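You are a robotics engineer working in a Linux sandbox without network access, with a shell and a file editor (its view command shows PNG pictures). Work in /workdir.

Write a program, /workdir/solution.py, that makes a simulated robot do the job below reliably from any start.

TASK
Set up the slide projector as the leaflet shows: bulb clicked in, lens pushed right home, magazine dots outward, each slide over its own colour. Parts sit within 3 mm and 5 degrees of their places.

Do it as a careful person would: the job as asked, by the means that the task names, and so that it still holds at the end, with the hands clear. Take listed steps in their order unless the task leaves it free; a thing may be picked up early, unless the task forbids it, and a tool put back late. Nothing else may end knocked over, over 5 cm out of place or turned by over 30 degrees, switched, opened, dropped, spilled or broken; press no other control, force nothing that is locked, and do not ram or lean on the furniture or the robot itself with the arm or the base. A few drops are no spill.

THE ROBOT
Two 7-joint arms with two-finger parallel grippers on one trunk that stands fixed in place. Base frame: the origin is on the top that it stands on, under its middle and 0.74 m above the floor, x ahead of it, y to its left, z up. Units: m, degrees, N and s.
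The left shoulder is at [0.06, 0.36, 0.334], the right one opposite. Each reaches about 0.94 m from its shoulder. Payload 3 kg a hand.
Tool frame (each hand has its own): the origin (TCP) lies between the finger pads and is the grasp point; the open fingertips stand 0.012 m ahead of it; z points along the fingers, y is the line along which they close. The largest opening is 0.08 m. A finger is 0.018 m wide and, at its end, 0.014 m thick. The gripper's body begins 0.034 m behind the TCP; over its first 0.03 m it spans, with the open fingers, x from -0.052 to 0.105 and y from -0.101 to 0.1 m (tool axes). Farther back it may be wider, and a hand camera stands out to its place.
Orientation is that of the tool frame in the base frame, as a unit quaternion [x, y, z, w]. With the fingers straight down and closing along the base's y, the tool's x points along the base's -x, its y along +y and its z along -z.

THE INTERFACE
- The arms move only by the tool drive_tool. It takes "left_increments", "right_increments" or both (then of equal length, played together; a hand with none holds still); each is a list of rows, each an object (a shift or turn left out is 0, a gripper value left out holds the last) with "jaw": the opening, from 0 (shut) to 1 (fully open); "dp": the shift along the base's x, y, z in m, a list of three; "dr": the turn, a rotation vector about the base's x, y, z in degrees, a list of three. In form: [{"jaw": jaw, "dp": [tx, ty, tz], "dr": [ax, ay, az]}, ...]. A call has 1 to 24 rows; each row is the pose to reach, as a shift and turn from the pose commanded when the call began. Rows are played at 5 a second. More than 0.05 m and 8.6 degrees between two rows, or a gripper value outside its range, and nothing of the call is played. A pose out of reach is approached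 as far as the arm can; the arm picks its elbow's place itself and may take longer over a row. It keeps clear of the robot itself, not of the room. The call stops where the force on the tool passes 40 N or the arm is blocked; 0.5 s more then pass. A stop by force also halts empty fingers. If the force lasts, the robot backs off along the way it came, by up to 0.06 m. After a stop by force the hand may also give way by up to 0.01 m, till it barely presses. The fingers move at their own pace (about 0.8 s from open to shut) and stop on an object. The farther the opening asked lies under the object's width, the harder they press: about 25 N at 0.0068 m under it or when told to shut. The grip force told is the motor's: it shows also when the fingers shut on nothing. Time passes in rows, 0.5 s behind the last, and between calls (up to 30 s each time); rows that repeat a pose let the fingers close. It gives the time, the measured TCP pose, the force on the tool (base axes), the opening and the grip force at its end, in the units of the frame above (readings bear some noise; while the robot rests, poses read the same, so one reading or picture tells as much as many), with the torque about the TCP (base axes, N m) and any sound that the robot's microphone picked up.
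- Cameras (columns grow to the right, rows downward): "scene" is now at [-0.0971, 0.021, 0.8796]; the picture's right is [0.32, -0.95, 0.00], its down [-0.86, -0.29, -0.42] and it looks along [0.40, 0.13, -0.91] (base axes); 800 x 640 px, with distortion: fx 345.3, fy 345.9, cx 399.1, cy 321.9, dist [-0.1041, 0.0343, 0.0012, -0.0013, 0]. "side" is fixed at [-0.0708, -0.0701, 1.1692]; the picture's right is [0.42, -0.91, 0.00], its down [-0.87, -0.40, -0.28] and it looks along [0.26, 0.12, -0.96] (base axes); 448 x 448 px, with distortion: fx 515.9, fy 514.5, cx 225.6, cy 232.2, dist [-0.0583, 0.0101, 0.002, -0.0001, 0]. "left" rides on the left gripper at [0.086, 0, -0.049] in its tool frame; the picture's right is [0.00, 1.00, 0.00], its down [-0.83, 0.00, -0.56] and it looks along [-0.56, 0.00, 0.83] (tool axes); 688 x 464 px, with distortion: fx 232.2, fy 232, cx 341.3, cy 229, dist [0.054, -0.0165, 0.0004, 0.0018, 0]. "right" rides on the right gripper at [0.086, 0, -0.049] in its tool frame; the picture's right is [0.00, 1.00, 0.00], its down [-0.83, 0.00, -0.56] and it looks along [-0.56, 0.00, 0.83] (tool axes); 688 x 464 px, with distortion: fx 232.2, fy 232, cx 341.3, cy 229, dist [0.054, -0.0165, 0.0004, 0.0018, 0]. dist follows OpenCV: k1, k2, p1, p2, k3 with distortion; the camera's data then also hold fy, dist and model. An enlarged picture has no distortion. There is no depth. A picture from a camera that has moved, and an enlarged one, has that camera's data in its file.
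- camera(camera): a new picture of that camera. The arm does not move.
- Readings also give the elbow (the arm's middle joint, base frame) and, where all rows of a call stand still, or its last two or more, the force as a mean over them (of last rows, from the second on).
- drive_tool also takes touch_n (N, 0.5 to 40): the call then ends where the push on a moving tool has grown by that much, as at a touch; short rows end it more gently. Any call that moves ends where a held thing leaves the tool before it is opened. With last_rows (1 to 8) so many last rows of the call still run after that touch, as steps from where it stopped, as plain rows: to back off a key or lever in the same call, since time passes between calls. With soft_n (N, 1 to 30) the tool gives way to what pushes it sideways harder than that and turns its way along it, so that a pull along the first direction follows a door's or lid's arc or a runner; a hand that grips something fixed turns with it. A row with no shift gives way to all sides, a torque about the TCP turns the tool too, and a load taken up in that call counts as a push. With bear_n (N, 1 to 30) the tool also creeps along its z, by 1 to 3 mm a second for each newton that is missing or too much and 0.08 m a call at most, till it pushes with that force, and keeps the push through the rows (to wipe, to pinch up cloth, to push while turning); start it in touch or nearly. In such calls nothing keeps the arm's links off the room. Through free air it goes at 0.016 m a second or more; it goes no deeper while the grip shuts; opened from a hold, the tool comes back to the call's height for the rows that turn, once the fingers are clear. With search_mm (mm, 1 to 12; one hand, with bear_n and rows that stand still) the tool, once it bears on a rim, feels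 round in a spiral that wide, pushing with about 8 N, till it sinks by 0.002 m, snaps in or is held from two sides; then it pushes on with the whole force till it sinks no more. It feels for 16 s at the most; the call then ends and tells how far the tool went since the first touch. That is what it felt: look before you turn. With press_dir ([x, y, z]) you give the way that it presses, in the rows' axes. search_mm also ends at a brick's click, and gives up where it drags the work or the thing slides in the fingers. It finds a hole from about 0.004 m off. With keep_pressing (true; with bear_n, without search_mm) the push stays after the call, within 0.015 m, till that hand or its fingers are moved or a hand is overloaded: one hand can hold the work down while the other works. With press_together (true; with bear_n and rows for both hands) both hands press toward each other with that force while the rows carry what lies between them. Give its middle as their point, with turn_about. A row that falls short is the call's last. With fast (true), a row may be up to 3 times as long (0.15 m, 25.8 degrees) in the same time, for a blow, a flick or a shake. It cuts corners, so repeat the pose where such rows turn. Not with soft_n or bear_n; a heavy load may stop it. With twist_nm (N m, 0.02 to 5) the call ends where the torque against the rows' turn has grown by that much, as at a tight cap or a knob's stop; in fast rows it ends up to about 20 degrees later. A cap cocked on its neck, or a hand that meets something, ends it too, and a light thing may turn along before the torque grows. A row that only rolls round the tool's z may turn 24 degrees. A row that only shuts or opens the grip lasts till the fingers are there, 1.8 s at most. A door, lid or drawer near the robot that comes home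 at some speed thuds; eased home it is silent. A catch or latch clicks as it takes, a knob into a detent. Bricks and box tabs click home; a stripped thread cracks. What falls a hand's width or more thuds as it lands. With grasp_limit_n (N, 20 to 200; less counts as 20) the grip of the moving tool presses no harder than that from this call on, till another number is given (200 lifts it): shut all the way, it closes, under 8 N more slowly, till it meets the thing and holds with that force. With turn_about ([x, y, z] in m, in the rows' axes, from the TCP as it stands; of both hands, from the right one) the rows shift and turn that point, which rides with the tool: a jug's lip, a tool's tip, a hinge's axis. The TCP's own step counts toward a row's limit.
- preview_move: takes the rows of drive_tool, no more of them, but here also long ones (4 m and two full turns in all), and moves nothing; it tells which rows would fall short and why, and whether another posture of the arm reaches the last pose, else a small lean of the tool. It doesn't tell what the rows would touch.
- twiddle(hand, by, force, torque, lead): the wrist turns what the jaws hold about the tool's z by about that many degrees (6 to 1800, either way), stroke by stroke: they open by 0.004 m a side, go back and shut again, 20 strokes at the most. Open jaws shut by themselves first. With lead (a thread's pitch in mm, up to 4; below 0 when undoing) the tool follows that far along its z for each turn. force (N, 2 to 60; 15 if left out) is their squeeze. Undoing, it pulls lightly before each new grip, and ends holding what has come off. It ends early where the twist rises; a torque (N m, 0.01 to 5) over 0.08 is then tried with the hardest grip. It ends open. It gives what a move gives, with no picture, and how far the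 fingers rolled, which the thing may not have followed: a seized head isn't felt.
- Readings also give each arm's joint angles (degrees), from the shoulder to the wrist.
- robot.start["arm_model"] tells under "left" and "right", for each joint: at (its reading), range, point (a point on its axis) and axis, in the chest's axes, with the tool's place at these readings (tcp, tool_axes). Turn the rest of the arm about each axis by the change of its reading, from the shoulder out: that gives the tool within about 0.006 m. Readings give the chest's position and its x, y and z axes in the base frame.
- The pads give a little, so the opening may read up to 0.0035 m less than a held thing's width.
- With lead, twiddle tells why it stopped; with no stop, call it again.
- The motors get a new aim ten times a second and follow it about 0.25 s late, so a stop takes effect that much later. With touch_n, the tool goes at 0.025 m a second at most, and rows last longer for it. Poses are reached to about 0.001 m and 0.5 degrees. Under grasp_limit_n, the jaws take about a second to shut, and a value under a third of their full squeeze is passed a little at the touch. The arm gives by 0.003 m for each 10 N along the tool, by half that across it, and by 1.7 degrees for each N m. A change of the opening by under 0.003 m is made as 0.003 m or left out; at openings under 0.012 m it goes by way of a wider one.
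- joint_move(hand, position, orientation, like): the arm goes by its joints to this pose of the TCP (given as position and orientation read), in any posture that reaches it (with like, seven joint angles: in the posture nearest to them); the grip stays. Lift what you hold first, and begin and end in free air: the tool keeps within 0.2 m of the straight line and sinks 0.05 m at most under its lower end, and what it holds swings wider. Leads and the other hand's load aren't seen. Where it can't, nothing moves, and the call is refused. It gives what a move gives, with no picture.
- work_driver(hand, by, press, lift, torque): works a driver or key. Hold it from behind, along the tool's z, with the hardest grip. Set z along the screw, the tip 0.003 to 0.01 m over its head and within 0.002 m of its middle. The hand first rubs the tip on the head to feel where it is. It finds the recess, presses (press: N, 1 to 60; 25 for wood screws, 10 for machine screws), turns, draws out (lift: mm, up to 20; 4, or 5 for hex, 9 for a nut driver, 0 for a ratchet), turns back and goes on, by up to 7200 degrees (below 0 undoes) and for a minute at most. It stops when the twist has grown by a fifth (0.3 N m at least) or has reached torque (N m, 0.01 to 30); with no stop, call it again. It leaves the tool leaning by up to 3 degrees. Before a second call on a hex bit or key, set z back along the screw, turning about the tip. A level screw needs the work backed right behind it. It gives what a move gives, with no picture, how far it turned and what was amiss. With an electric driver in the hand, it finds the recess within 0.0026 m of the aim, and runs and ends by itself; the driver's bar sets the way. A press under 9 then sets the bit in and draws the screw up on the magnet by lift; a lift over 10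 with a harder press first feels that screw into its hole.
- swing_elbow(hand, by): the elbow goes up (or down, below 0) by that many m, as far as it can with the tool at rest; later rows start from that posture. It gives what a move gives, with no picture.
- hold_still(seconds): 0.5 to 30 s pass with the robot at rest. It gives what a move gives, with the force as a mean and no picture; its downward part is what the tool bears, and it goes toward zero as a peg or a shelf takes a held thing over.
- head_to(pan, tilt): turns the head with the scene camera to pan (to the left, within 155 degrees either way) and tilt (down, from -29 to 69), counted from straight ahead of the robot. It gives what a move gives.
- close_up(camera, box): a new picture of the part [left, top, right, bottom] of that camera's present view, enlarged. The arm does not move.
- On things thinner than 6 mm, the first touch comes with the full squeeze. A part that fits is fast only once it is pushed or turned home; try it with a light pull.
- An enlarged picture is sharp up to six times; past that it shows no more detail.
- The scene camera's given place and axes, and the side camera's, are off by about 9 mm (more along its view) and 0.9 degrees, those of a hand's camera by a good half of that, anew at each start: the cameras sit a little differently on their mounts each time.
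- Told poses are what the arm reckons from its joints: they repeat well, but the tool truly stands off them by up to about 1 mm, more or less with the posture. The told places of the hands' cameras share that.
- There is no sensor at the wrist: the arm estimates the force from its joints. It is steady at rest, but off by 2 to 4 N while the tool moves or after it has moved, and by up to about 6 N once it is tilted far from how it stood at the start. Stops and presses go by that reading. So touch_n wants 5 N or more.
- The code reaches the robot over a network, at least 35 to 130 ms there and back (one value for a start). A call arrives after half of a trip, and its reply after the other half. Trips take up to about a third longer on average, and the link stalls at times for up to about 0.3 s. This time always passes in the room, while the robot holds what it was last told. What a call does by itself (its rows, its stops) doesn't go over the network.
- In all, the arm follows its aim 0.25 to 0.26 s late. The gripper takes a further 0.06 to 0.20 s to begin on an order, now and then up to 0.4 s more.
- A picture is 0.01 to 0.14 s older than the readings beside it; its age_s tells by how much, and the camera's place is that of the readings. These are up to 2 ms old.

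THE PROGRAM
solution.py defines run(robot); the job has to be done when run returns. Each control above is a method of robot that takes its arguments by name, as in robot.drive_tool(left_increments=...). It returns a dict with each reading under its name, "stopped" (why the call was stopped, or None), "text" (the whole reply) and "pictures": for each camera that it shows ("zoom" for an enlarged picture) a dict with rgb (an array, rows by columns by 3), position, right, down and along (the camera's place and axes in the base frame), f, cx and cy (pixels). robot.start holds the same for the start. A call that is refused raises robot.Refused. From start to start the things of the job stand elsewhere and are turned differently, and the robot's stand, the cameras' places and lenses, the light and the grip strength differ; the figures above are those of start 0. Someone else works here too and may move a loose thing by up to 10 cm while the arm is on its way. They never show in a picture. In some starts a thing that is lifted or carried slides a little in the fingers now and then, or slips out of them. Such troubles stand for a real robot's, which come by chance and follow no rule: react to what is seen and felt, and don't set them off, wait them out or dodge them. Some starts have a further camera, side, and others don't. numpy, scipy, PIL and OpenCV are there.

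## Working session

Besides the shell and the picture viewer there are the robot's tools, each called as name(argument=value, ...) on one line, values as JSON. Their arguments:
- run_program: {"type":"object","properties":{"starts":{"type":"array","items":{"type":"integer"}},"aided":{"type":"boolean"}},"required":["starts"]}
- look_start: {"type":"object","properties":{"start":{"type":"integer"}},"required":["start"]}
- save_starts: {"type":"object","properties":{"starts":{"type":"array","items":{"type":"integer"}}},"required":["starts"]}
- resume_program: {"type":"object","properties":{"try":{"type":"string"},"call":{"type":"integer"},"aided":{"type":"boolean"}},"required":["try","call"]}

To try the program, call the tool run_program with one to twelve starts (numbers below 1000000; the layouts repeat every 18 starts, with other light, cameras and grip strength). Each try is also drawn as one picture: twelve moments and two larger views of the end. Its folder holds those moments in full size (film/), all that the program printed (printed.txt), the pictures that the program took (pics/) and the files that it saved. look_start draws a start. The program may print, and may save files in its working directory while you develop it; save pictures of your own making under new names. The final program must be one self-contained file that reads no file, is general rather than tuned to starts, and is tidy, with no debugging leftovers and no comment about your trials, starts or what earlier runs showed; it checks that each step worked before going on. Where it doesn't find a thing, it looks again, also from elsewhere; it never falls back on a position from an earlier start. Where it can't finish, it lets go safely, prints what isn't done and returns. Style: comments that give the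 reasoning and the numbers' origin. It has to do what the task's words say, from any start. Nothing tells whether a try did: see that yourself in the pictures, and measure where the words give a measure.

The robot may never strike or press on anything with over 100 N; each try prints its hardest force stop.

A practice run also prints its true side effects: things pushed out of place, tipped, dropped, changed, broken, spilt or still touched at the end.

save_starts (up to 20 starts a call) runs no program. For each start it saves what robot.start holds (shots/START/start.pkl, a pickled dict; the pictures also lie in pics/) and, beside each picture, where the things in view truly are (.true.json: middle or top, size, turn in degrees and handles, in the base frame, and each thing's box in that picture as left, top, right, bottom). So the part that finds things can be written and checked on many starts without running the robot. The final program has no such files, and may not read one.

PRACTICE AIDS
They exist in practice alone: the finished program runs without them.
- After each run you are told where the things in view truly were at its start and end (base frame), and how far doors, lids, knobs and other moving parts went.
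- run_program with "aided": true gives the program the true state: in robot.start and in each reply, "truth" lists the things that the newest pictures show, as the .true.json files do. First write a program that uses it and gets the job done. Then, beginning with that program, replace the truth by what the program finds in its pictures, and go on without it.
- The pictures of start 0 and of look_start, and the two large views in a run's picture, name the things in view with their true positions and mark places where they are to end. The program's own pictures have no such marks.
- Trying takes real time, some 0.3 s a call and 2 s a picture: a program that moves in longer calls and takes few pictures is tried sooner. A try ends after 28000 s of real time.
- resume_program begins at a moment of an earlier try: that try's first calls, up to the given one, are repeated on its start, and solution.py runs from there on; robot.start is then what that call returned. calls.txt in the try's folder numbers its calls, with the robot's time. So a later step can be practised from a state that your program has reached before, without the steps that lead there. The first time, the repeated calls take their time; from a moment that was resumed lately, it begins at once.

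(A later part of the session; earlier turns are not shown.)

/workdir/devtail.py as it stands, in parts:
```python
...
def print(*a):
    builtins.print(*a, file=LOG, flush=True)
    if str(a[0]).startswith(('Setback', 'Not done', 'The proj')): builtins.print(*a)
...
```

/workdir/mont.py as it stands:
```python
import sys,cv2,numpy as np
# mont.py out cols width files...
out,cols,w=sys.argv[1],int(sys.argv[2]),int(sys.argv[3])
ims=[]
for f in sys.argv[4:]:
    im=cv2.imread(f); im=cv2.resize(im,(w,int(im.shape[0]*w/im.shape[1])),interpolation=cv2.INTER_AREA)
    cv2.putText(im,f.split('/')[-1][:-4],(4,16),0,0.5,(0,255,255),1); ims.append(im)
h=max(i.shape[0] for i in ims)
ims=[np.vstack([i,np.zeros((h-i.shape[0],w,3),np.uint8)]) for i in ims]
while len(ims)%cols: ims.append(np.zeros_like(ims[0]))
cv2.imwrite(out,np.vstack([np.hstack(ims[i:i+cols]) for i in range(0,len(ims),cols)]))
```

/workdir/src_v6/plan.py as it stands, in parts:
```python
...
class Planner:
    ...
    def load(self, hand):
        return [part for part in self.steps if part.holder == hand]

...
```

View /workdir/v/a.png

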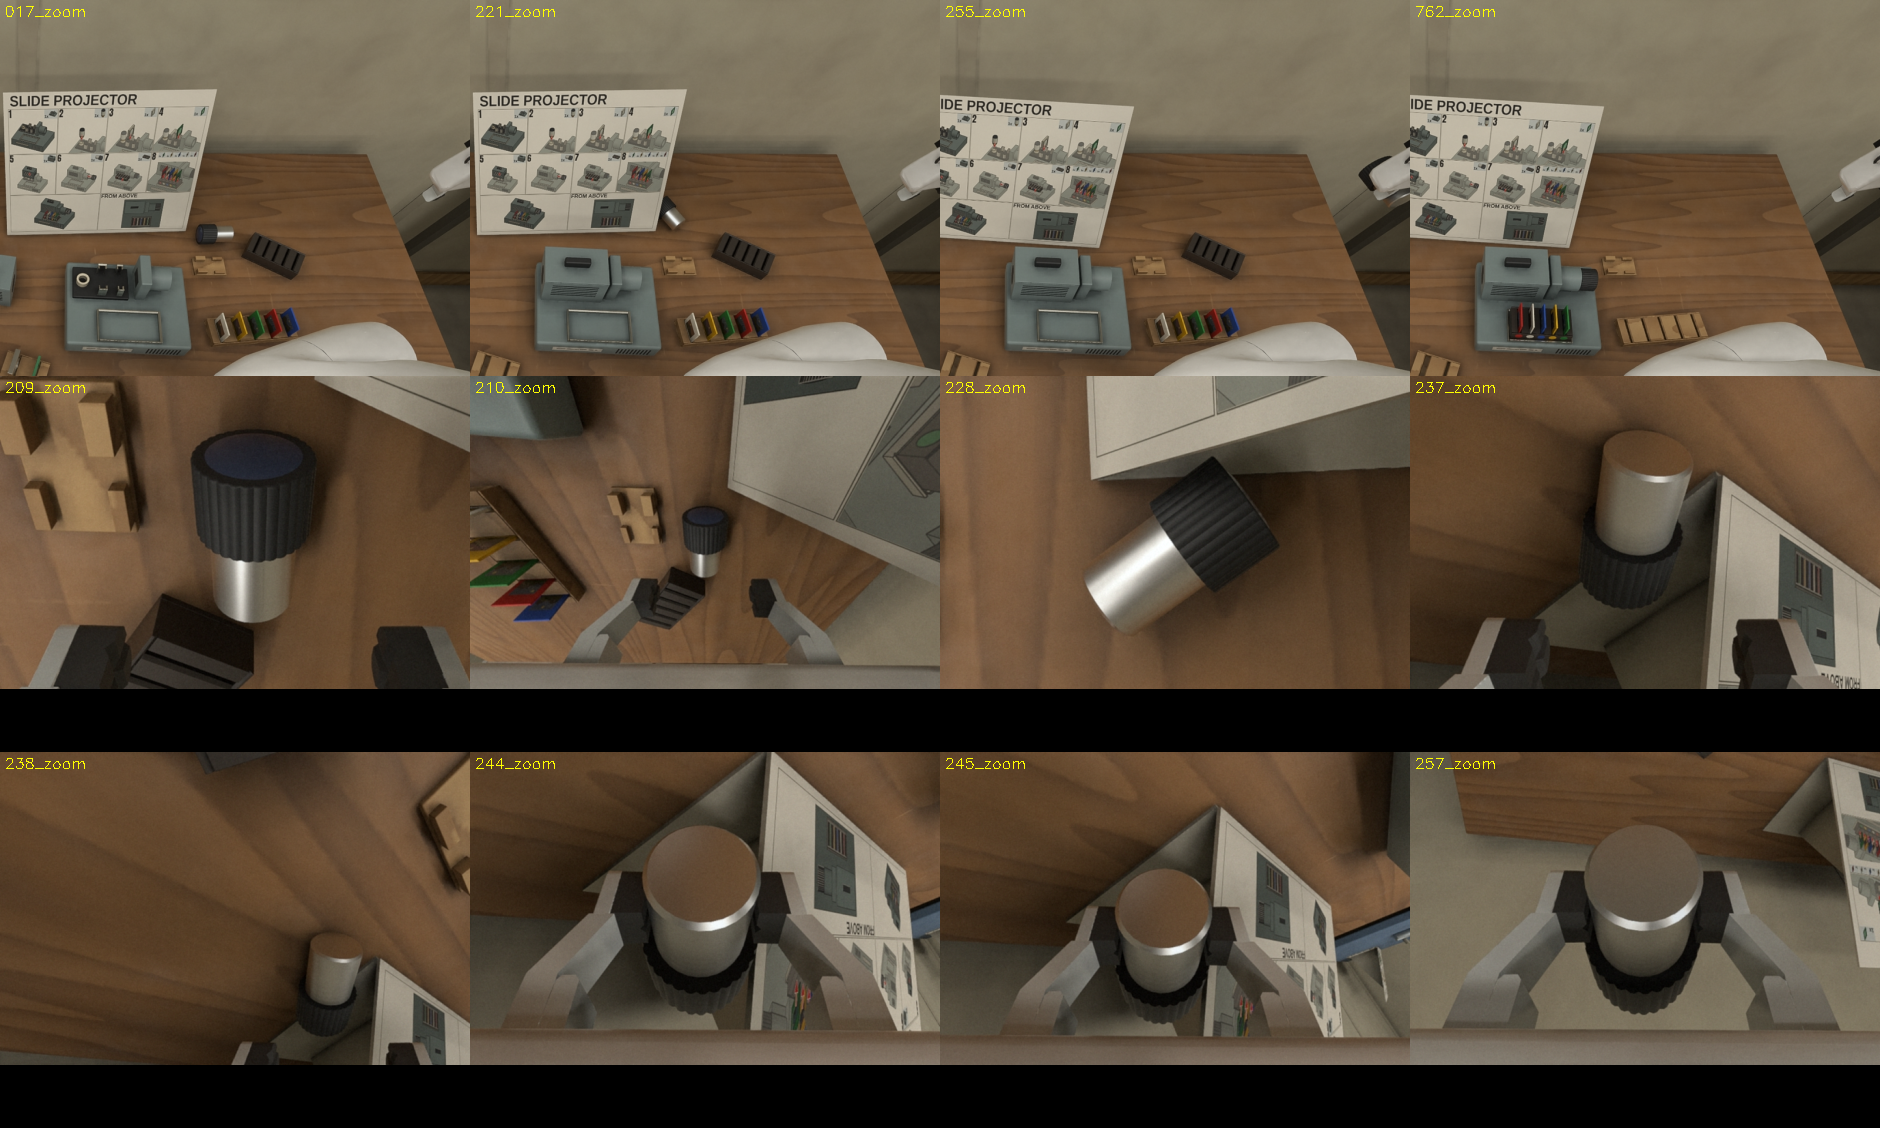

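```bash
cd /workdir && cat > probe2.py <<'EOF'
def run(robot):
    s = robot.start
    print([l for l in s.get('text').split('\n') if l.startswith(('time', 'right_pos', 'right_ori', 'right_joint', 'stop'))])
    for cam in ('scene', 'side', 'right'):
        try: robot.camera(camera=cam)
        except Exception as e: print(e)
EOF
cp probe2.py solution.py
```

```text
(no output)
```

resume_program(try="060_start510", call=215, aided=true)

```text
start 510: the program ran to its end; ended at 314 s after 3 calls; force stops 1, the hardest at 40 N; side effects: projector lens is still touched; picture: runs/064_start510/film.png
truly, at the start (base frame, m): slide projector middle [0.309, -0.217, 0.059], turned -93.0 degrees; condenser lens middle [0.18, 0.016, 0.03], turned -108.0 degrees; heat filter middle [0.167, -0.026, 0.03], turned -108.0 degrees; lamp house cover middle [0.373, 0.08, 0.048], turned 81.0 degrees; projection lens middle [0.5, -0.444, 0.023], turned 91.0 degrees; slide magazine middle [0.448, -0.571, 0.014], turned 59.0 degrees; red slide middle [0.271, -0.519, 0.029], turned -85.0 degrees; white slide middle [0.261, -0.412, 0.029], turned -85.0 degrees; blue slide middle [0.275, -0.555, 0.029], turned -85.0 degrees; yellow slide middle [0.265, -0.448, 0.029], turned -85.0 degrees; green slide middle [0.268, -0.483, 0.029], turned -85.0 degrees; projector bulb middle [0.111, 0.185, 0.014], turned -165.0 degrees; leaflet middle [0.611, -0.172, 0.133], turned -88.0 degrees; lens cradle middle [0.425, -0.425, 0.008], turned -90.0 degrees; slide rack middle [0.268, -0.483, 0.009], turned -85.0 degrees
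truly, at the end (base frame, m): slide projector middle [0.309, -0.217, 0.059], turned -93.0 degrees; lamp house cover middle [0.353, -0.164, 0.098], turned 87.0 degrees; projection lens middle [0.557, -0.414, 0.262], turned 46.0 degrees; slide magazine middle [0.448, -0.571, 0.014], turned 59.0 degrees; red slide middle [0.271, -0.519, 0.029], turned -85.0 degrees; white slide middle [0.261, -0.412, 0.029], turned -85.0 degrees; blue slide middle [0.275, -0.555, 0.029], turned -85.0 degrees; yellow slide middle [0.265, -0.448, 0.029], turned -85.0 degrees; green slide middle [0.268, -0.483, 0.029], turned -85.0 degrees; lens cradle middle [0.425, -0.425, 0.008], turned -90.0 degrees; slide rack middle [0.268, -0.483, 0.009], turned -85.0 degrees
['time: 313.4', 'right_position: [0.5452, -0.4284, 0.2666]', 'right_orientation: [-0.388, 0.905, 0.164, 0.068]', 'right_joint angles: [-3.0, -2.2, -11.0, 131.2, 22.9, 58.5, -73.8]', 'stops so far: 1, the hardest at 40 N']
```

resume_program(try="060_start510", call=212, aided=true)

```text
start 510: the program ran to its end; ended at 302 s after 3 calls; force stops 0; side effects: projector lens is still touched; picture: runs/065_start510/film.png
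truly, at the start (base frame, m): slide projector middle [0.309, -0.217, 0.059], turned -93.0 degrees; condenser lens middle [0.18, 0.016, 0.03], turned -108.0 degrees; heat filter middle [0.167, -0.026, 0.03], turned -108.0 degrees; lamp house cover middle [0.373, 0.08, 0.048], turned 81.0 degrees; projection lens middle [0.5, -0.444, 0.023], turned 91.0 degrees; slide magazine middle [0.448, -0.571, 0.014], turned 59.0 degrees; red slide middle [0.271, -0.519, 0.029], turned -85.0 degrees; white slide middle [0.261, -0.412, 0.029], turned -85.0 degrees; blue slide middle [0.275, -0.555, 0.029], turned -85.0 degrees; yellow slide middle [0.265, -0.448, 0.029], turned -85.0 degrees; green slide middle [0.268, -0.483, 0.029], turned -85.0 degrees; projector bulb middle [0.111, 0.185, 0.014], turned -165.0 degrees; leaflet middle [0.611, -0.172, 0.133], turned -88.0 degrees; lens cradle middle [0.425, -0.425, 0.008], turned -90.0 degrees; slide rack middle [0.268, -0.483, 0.009], turned -85.0 degrees
truly, at the end (base frame, m): slide projector middle [0.309, -0.217, 0.059], turned -93.0 degrees; lamp house cover middle [0.353, -0.164, 0.098], turned 87.0 degrees; projection lens middle [0.557, -0.415, 0.083], turned 45.0 degrees; slide magazine middle [0.448, -0.571, 0.014], turned 59.0 degrees; red slide middle [0.271, -0.519, 0.029], turned -85.0 degrees; white slide middle [0.261, -0.412, 0.029], turned -85.0 degrees; blue slide middle [0.275, -0.555, 0.029], turned -85.0 degrees; yellow slide middle [0.265, -0.448, 0.029], turned -85.0 degrees; green slide middle [0.268, -0.483, 0.029], turned -85.0 degrees; lens cradle middle [0.425, -0.425, 0.008], turned -90.0 degrees; leaflet middle [0.604, -0.17, 0.133], turned -90.0 degrees; slide rack middle [0.268, -0.483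, 0.009], turned -85.0 degrees
[]
```

```bash
cd /workdir && python3 build.py && python3 mont.py v/a.png 3 620 runs/065_start510/pics/*_scene.png runs/065_start510/pics/*_side.png runs/065_start510/pics/*_right.png runs/064_start510/pics/*_scene.png runs/064_start510/pics/*_side.png runs/062_start510/pics/*_right.png; grep -n -A12 "def leaflet_shape" src/parts.py
```

```text
193:def leaflet_shape():
194-    """A card folded to a roof, the printed side toward -y."""
195-    s = Shape(6.0)
196-    s.bar([(-96.5, 0), (52, 265), (96.5, 0)], -210, 210, "yzx")
197-    for z in (10, 50, 90):
198-        y = -96.5 + z * 148.5 / 265
199-        s.paint("white", -195, 195, y, y, z, z)
200-        s.paint("not wood", -195, 195, y, y, z, z)
201-    # The wall behind may be as pale as the card, so only the table serves to tell where it ends.
202-    s.paint("wood", -195, 195, -115, -115, 0, 0)
203-    s.paint("wood", -230, -230, -90, -70, 0, 0)
204-    s.paint("wood", 230, 230, -90, -70, 0, 0)
205-    return s
```

View /workdir/v/a.png

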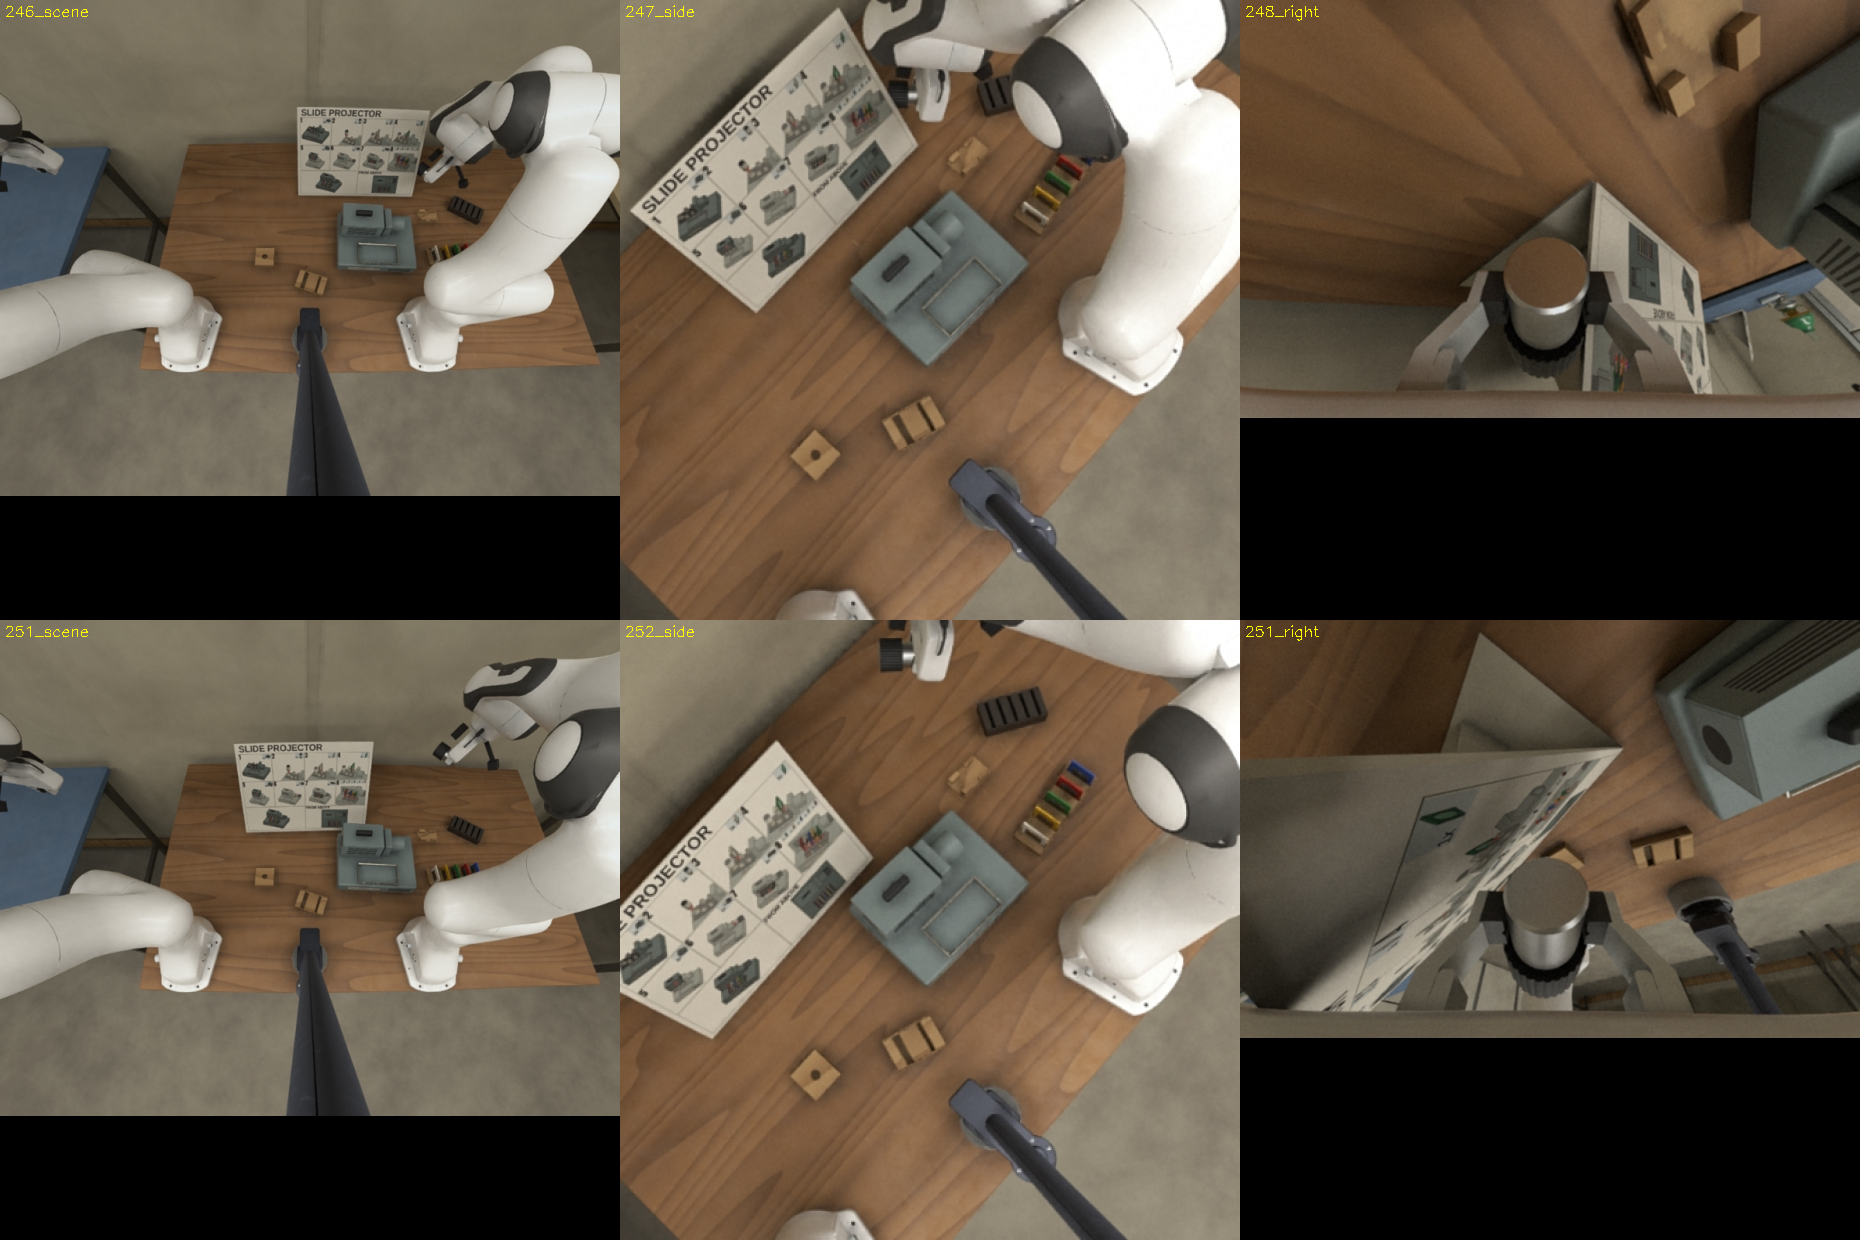

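```bash
cd /workdir && python3 -c "
import json
L=json.load(open('layouts.json'))
for k in ('11','17','16'):
  print(k,{n:(t['centre'],t['yaw']) for n,t in L[k].items() if 'block' in n or 'bulb' in n or 'lens' in n})
"; sed -n 1,120p runs/061_start515/log.txt | cut -c1-230 | grep -v "^      > unlike" | head -120
```

```text
11 {'condenser lens': ([0.226, 0.459, 0.03], -74.0), 'projection lens': ([0.426, 0.017, 0.03], -84.0), 'projector bulb': ([0.143, 0.566, 0.014], 111.0), 'lens cradle': ([0.426, 0.013, 0.008], -84.0), 'lamp block': ([0.209, 0.559, 0.01], -104.0)}
17 {'condenser lens': ([0.322, 0.255, 0.03], -107.0), 'projection lens': ([0.369, -0.178, 0.023], -94.0), 'projector bulb': ([0.079, 0.202, 0.014], 110.0), 'lens cradle': ([0.425, -0.225, 0.008], -90.0), 'lamp block': ([0.26, 0.345, 0.01], -90.0)}
16 {'condenser lens': ([0.232, 0.393, 0.03], -106.0), 'projection lens': ([0.403, -0.007, 0.022], 100.0), 'projector bulb': ([0.059, 0.484, 0.014], 71.0), 'lens cradle': ([0.374, -0.077, 0.008], -90.0), 'lamp block': ([0.21, 0.495, 0.01], -90.0)}
   calibrate -> left True [ 89.9  -0.7 -51.9]
   calibrate -> right True [ 83.5   1.  -56.8]
  recover False t 11 real 6
  survey  t 12 real 7
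   overview -> True
  look_out bulb t 12 real 24
  look_out bulb t 26 real 28
  look_out bulb t 32 real 31
  look_out bulb t 36 real 33
  look_out bulb t 46 real 37
  look_out bulb t 56 real 43
  look_out bulb t 69 real 49
  look_out bulb t 72 real 51
  look_out bulb t 78 real 54
  look_out bulb t 84 real 57
  look_out bulb t 84 real 57
  look_out bulb t 87 real 60
Setback: the bulb isn't to be seen.
  recover False t 93 real 62
  survey  t 93 real 62
   overview -> True
  look_out bulb t 99 real 72
  look_out bulb t 108 real 75
  look_out bulb t 114 real 79
  look_out bulb t 127 real 84
  look_out bulb t 136 real 88
  look_out bulb t 146 real 93
  look_out bulb t 156 real 97
  look_out bulb t 163 real 101
  look_out bulb t 166 real 103
  look_out bulb t 174 real 106
  look_out bulb t 174 real 106
  look_out bulb t 177 real 108
Setback: the bulb isn't to be seen.
  recover False t 180 real 111
  survey  t 180 real 111
   overview -> True
  look_out bulb t 186 real 120
  look_out bulb t 194 real 123
  look_out bulb t 198 real 125
  look_out bulb t 208 real 131
  look_out bulb t 218 real 135
  look_out bulb t 224 real 138
  look_out bulb t 230 real 141
  look_out bulb t 234 real 144
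  look_out bulb t 238 real 146
  look_out bulb t 245 real 149
  look_out bulb t 245 real 149
  look_out bulb t 251 real 153
Setback: the bulb isn't to be seen.
  recover False t 255 real 155
  survey  t 255 real 155
   overview -> True
  look_out bulb t 260 real 164
  look_out bulb t 269 real 168
  look_out bulb t 274 real 170
  look_out bulb t 278 real 172
  look_out bulb t 288 real 177
  look_out bulb t 297 real 182
  look_out bulb t 305 real 186
  look_out bulb t 309 real 187
  look_out bulb t 312 real 189
  look_out bulb t 312 real 190
  look_out bulb t 319 real 193
  look_out bulb t 323 real 195
Setback: the bulb isn't to be seen.
  recover False t 328 real 197
  survey  t 328 real 197
   overview -> True
  look_out bulb t 332 real 206
  look_out bulb t 341 real 210
  look_out bulb t 348 real 213
  look_out bulb t 352 real 215
  look_out bulb t 359 real 219
  look_out bulb t 367 real 222
  look_out bulb t 372 real 225
  look_out bulb t 380 real 229
  look_out bulb t 383 real 231
  look_out bulb t 388 real 233
  look_out bulb t 388 real 234
  look_out bulb t 392 real 236
Setback: the bulb isn't to be seen.
  recover False t 395 real 238
  survey  t 395 real 238
   overview -> True
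  look_out bulb t 401 real 247
  look_out bulb t 408 real 250
  look_out bulb t 412 real 252
  look_out bulb t 416 real 254
  look_out bulb t 422 real 257
  look_out bulb t 432 real 261
    f001_lamp_block climb5 w0.032 found 0.77 share 0.40 moved [-39.2   6.9  -0. ] [ -0.1   0.1 -79. ] vs truth [-1.  -0.6 -0.5]
  look_out bulb t 436 real 263
  look_out bulb t 446 real 266
  look_out bulb t 450 real 268
  look_out bulb t 450 real 268
    f002_bulb climb5 w0.069 found 0.72 share 1.00 moved [ 2.5 -2.  -0.1] [ 0.  -0.1 11.2] vs truth [-1.  -2.6 -0.1]
   survey -> leaflet [579 247   1] d3; projector [317 221   1] d1; cover [396 546   0] d2; magazine [ 586 -105    0] d1; lens [430  16  23] d8; red slide [ 310 -130   29] d2; blue slide [ 317 -165   29] d1; yellow slide [294 -59  
== install bulb t 463 real 272
  inspect projector t 463 real 272
    f003_projector refine found 0.52 share 1.00 moved [-0.3 -1.  -0.2] [-0.1  0.  -0. ] vs truth [ 0.1 -0.4  0.4]
   plan_pick -> bulb 21.1 left grip w28 c1.4 visit 8.7 [ 18. -33. -87. 166. -59.  61.  11.]
      > REFUSED joint_move joint_move was refused: it found no way there; nothing moved
    f004_bulb refine found 0.63 share 1.00 moved [0.8 1.9 0.7] [ 0.  -0.  -0.1] vs truth [-0.1 -0.7  0.6]
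    f005_lamp_block refine found 0.74 share 0.74 moved [1.2 1.  0.1] [ 0.  -0.1 -0.1] vs truth [ 0.2  0.4 -0.4]
   grasp -> width 26.9
    f006_bulb check_hold found 0.74 share 0.80 moved [ 0.6 -0.1  0.6] [ 0.  -0.3  0.1] vs truth [ 0.4 -0.1  0.5]
  set_down bulb t 504 real 293
      > drive_tool 526.7 stopped in row 6 (left hand): TOUCH
    f007_bulb refine found 0.69 share 1.00 moved [ 1.4 -2.3  0.9] [ 0.3  0.1 -0.2] vs truth [ 0.4 -0.3  0.9]
   plan_pick -> bulb 7.07 right grip w28 c3.7 visit 1.1 [-16.  29.   6. 126.  40.  68.  23.]
    f008_bulb refine found 0.71 share 1.00 moved [-0. -0. -0.] [ 0.1  0.  -0.2] vs truth [ 0.4 -0.3  0.9]
   grasp -> width 26.9
    f009_bulb check_hold found 0.82 share 0.84 moved [0.4 0.  0.2] [ 0.1  0.1 -0.1] vs truth [ 0.  -0.3  0.3]
  put_in bulb visit 2.5 [ 45.  40.  19.  98.  42.  29. -93.] t 559 real 327
    f010_bulb check_hold found 0.74 share 0.84 moved [ 0.6  0.  -0. ] [ 0.  -0.3 -0. ] vs truth [-0.3 -1.2  0.6]
    f011_projector check_home found 0.63 share 0.69 moved [-0.7  0.6 -0.3] [ 0.   0.  -0.3] vs truth [-0.6  0.2  0.1]
    f012_bulb check_hold found 0.72 share 0.84 moved [ 0.6  0.  -0. ] [ 0.1 -0.2 -0.1] vs truth [-0.2 -0.7  0.2]
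    f013_projector check_home found 0.54 share 0.65 moved [-0.3  0.4 -0.1] [ 0.  0. -0.] vs truth [-0.9  0.6 -0. ]
```

```bash
cd /workdir && n=$(grep -n "finds no way" runs/061_start521/log.txt | head -1 | cut -d: -f1); sed -n "$((n-8)),$((n+3))p" runs/061_start521/log.txt | cut -c1-230; n=$(grep -n "in the way of the fingers" runs/061_start521/log.txt | head -1 | cut -d: -f1); sed -n "$((n-8)),$((n+32))p" runs/061_start521/log.txt | cut -c1-230; ls runs/061_start521/s*.pkl
```

```text
  recover False t 12 real 6
  survey  t 13 real 7
   overview -> True
   survey -> leaflet [595 -51   0]; projector [296  10  -1] d4; cover [498 286   0] d4; magazine [ 455 -392    0] d9; lens [ 366 -177   20] d4; red slide [ 220 -316   29] d5; blue slide [ 200 -345   29] d5; yellow slide [ 260 -256
== install bulb t 13 real 24
  inspect projector t 13 real 24
    f001_projector refine found 0.67 share 1.00 moved [ 2.8 -0.3  0.9] [-0.1 -0.   0. ] vs truth [-0.9  0.4  0. ]
   plan_pick -> bulb 15.5 left grip w28 c3.7 visit 10.0 [ 35. -58. 113. 158.  40.  68. -59.]
Setback: the left arm finds no way.
  recover False t 31 real 34
  survey  t 35 real 35
   overview -> True
    f036_projector check_home found 0.81 share 0.10 moved [ 0.2 -0.4  0.1] [ 0.   0.1 -0. ] vs truth [ 0.6 -0.9 -0.2]
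    f037_cover put_in found 0.76 share 0.89 moved [-0.4  0.2 -0.7] [-0.1 -0.   0.4] vs truth [ 0.6 -0.  -0.9]
== install lens t 244 real 202
  inspect lens t 244 real 202
    f038_lens refine found 0.74 share 1.00 moved [ 3.2 -0.   3.5] [ 5.  -0.4  2.4] vs truth [-0.1  0.7  0.6]
   plan_pick -> lens 3.12 left grip w46 c0.1 visit 0.8 [ 54.  51.   8.  73.  -1.  78. -36.]
    f039_lens refine found 0.73 share 1.00 moved [ 0.1 -0.3 -0.1] [-0.   0.   0.1] vs truth [0.  0.4 0.4]
      > drive_tool 269.7 stopped in row 11 (left hand): TOUCH
Setback: something is in the way of the fingers at the lens.
  recover False t 272 real 215
  survey  t 273 real 215
   overview -> True
   survey -> leaflet [595 -51   0]; projector [301   8   0] d1; magazine [ 455 -392    0] d9; lens [ 369 -178   23] d1; red slide [ 220 -316   29] d5; blue slide [ 200 -345   29] d5; yellow slide [ 260 -256   29] d5; green slide [
== install lens t 281 real 224
  inspect lens t 281 real 224
    f040_lens refine found 0.71 share 1.00 moved [-0.5 -0.   0.7] [-0.2  0.  -0. ] vs truth [-0.5  0.3  1.1]
   plan_pick -> lens 11.5 right grip w46 c0.0 visit 9.2 [ 36.   5. -12. 152.  14.  40. -74.]
    f041_lens refine found 0.74 share 1.00 moved [ 0.7 -1.5 -0.7] [ 0.2 -0.   0.4] vs truth [ 0.2 -1.2  0.4]
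      > drive_tool 302.8 stopped in row 12 (right hand): TOUCH
Setback: something is in the way of the fingers at the lens.
  recover False t 305 real 235
  survey  t 306 real 235
   overview -> True
   survey -> leaflet [595 -51   0]; projector [301   8   0] d1; magazine [ 455 -392    0] d9; lens [ 369 -179   23] d1; red slide [ 220 -316   29] d5; blue slide [ 200 -345   29] d5; yellow slide [ 260 -256   29] d5; green slide [
== install lens t 310 real 242
  inspect lens t 310 real 242
    f042_lens refine found 0.72 share 1.00 moved [-0.8  1.9  0.7] [ 0.  -0.  -0.3] vs truth [-0.6  0.7  1.1]
   plan_pick -> lens 15.7 right grip w46 c0.1 visit 4.6 [ 60.  -1. -25. 163. -63.  27.  11.]
    f043_lens refine found 0.74 share 1.00 moved [ 0.7 -1.3 -0.8] [-0.2  0.   0.1] vs truth [ 0.1 -0.6  0.3]
    f044_white_slide refine found 0.84 share 0.65 moved [ 4.7 -3.8  0.1] [-0.2  0.1  0.1] vs truth [ 0.4 -1.1  0.1]
   grasp -> width 45.0
    f045_lens check_hold found 0.76 share 0.87 moved [ 0.4 -0.1  0.6] [ 0.2  0.2 -0.3] vs truth [ 0.4 -1.3  0.7]
  set_down lens t 339 real 257
      > drive_tool 352.4 stopped in row 8 (right hand): TOUCH
    f046_lens refine found 0.72 share 1.00 moved [-7.2 -3.7 -0.4] [7.6 1.6 0.6] vs truth [-0.2  0.3  0.6]
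   plan_pick -> lens 2.75 right grip w46 c0.0 visit 0.5 [-10.  24.  -7. 120.   5.  50.  57.]
    f047_lens refine found 0.76 share 1.00 moved [ 0.  -0.   0.2] [0.1 0.  0. ] vs truth [-0.2  0.3  0.8]
   grasp -> width 45.0
    f048_lens check_hold found 0.76 share 0.98 moved [-0.  -0.2  1.1] [ 0.2 -0.   0.2] vs truth [-0.9  0.1  0.9]
  put_in lens visit 2.2 [ 56.   2.  20. 148.  -5.  54.  85.] t 371 real 273
      > unlike [-8. -0.  8. -0.  0.  0. -0.]
runs/061_start521/s001.pkl
runs/061_start521/s039.pkl
runs/061_start521/s041.pkl
runs/061_start521/s065.pkl
runs/061_start521/s083.pkl
```

```bash
cd /workdir && ls runs/061_start515/pics/*.png | sed -n 5,30p | tr '\n' ' '; python3 mont.py v/a.png 4 470 $(ls runs/061_start515/pics/*zoom.png | sed -n '5p;6p;9,19p') $(ls runs/061_start515/f001*.jpg runs/061_start515/f002*.jpg runs/061_start515/f004*.jpg)
```

```text
runs/061_start515/pics/007_zoom.png runs/061_start515/pics/008_zoom.png runs/061_start515/pics/009_zoom.png runs/061_start515/pics/010_zoom.png runs/061_start515/pics/014_zoom.png runs/061_start515/pics/015_zoom.png runs/061_start515/pics/016_zoom.png runs/061_start515/pics/017_zoom.png runs/061_start515/pics/021_zoom.png runs/061_start515/pics/026_zoom.png runs/061_start515/pics/029_zoom.png runs/061_start515/pics/037_zoom.png runs/061_start515/pics/045_zoom.png runs/061_start515/pics/054_zoom.png runs/061_start515/pics/057_zoom.png runs/061_start515/pics/063_zoom.png runs/061_start515/pics/068_zoom.png runs/061_start515/pics/072_zoom.png runs/061_start515/pics/077_zoom.png runs/061_start515/pics/082_zoom.png runs/061_start515/pics/083_zoom.png runs/061_start515/pics/084_zoom.png runs/061_start515/pics/085_zoom.png runs/061_start515/pics/089_zoom.png runs/061_start515/pics/094_zoom.png runs/061_start515/pics/103_zoom.png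 
```

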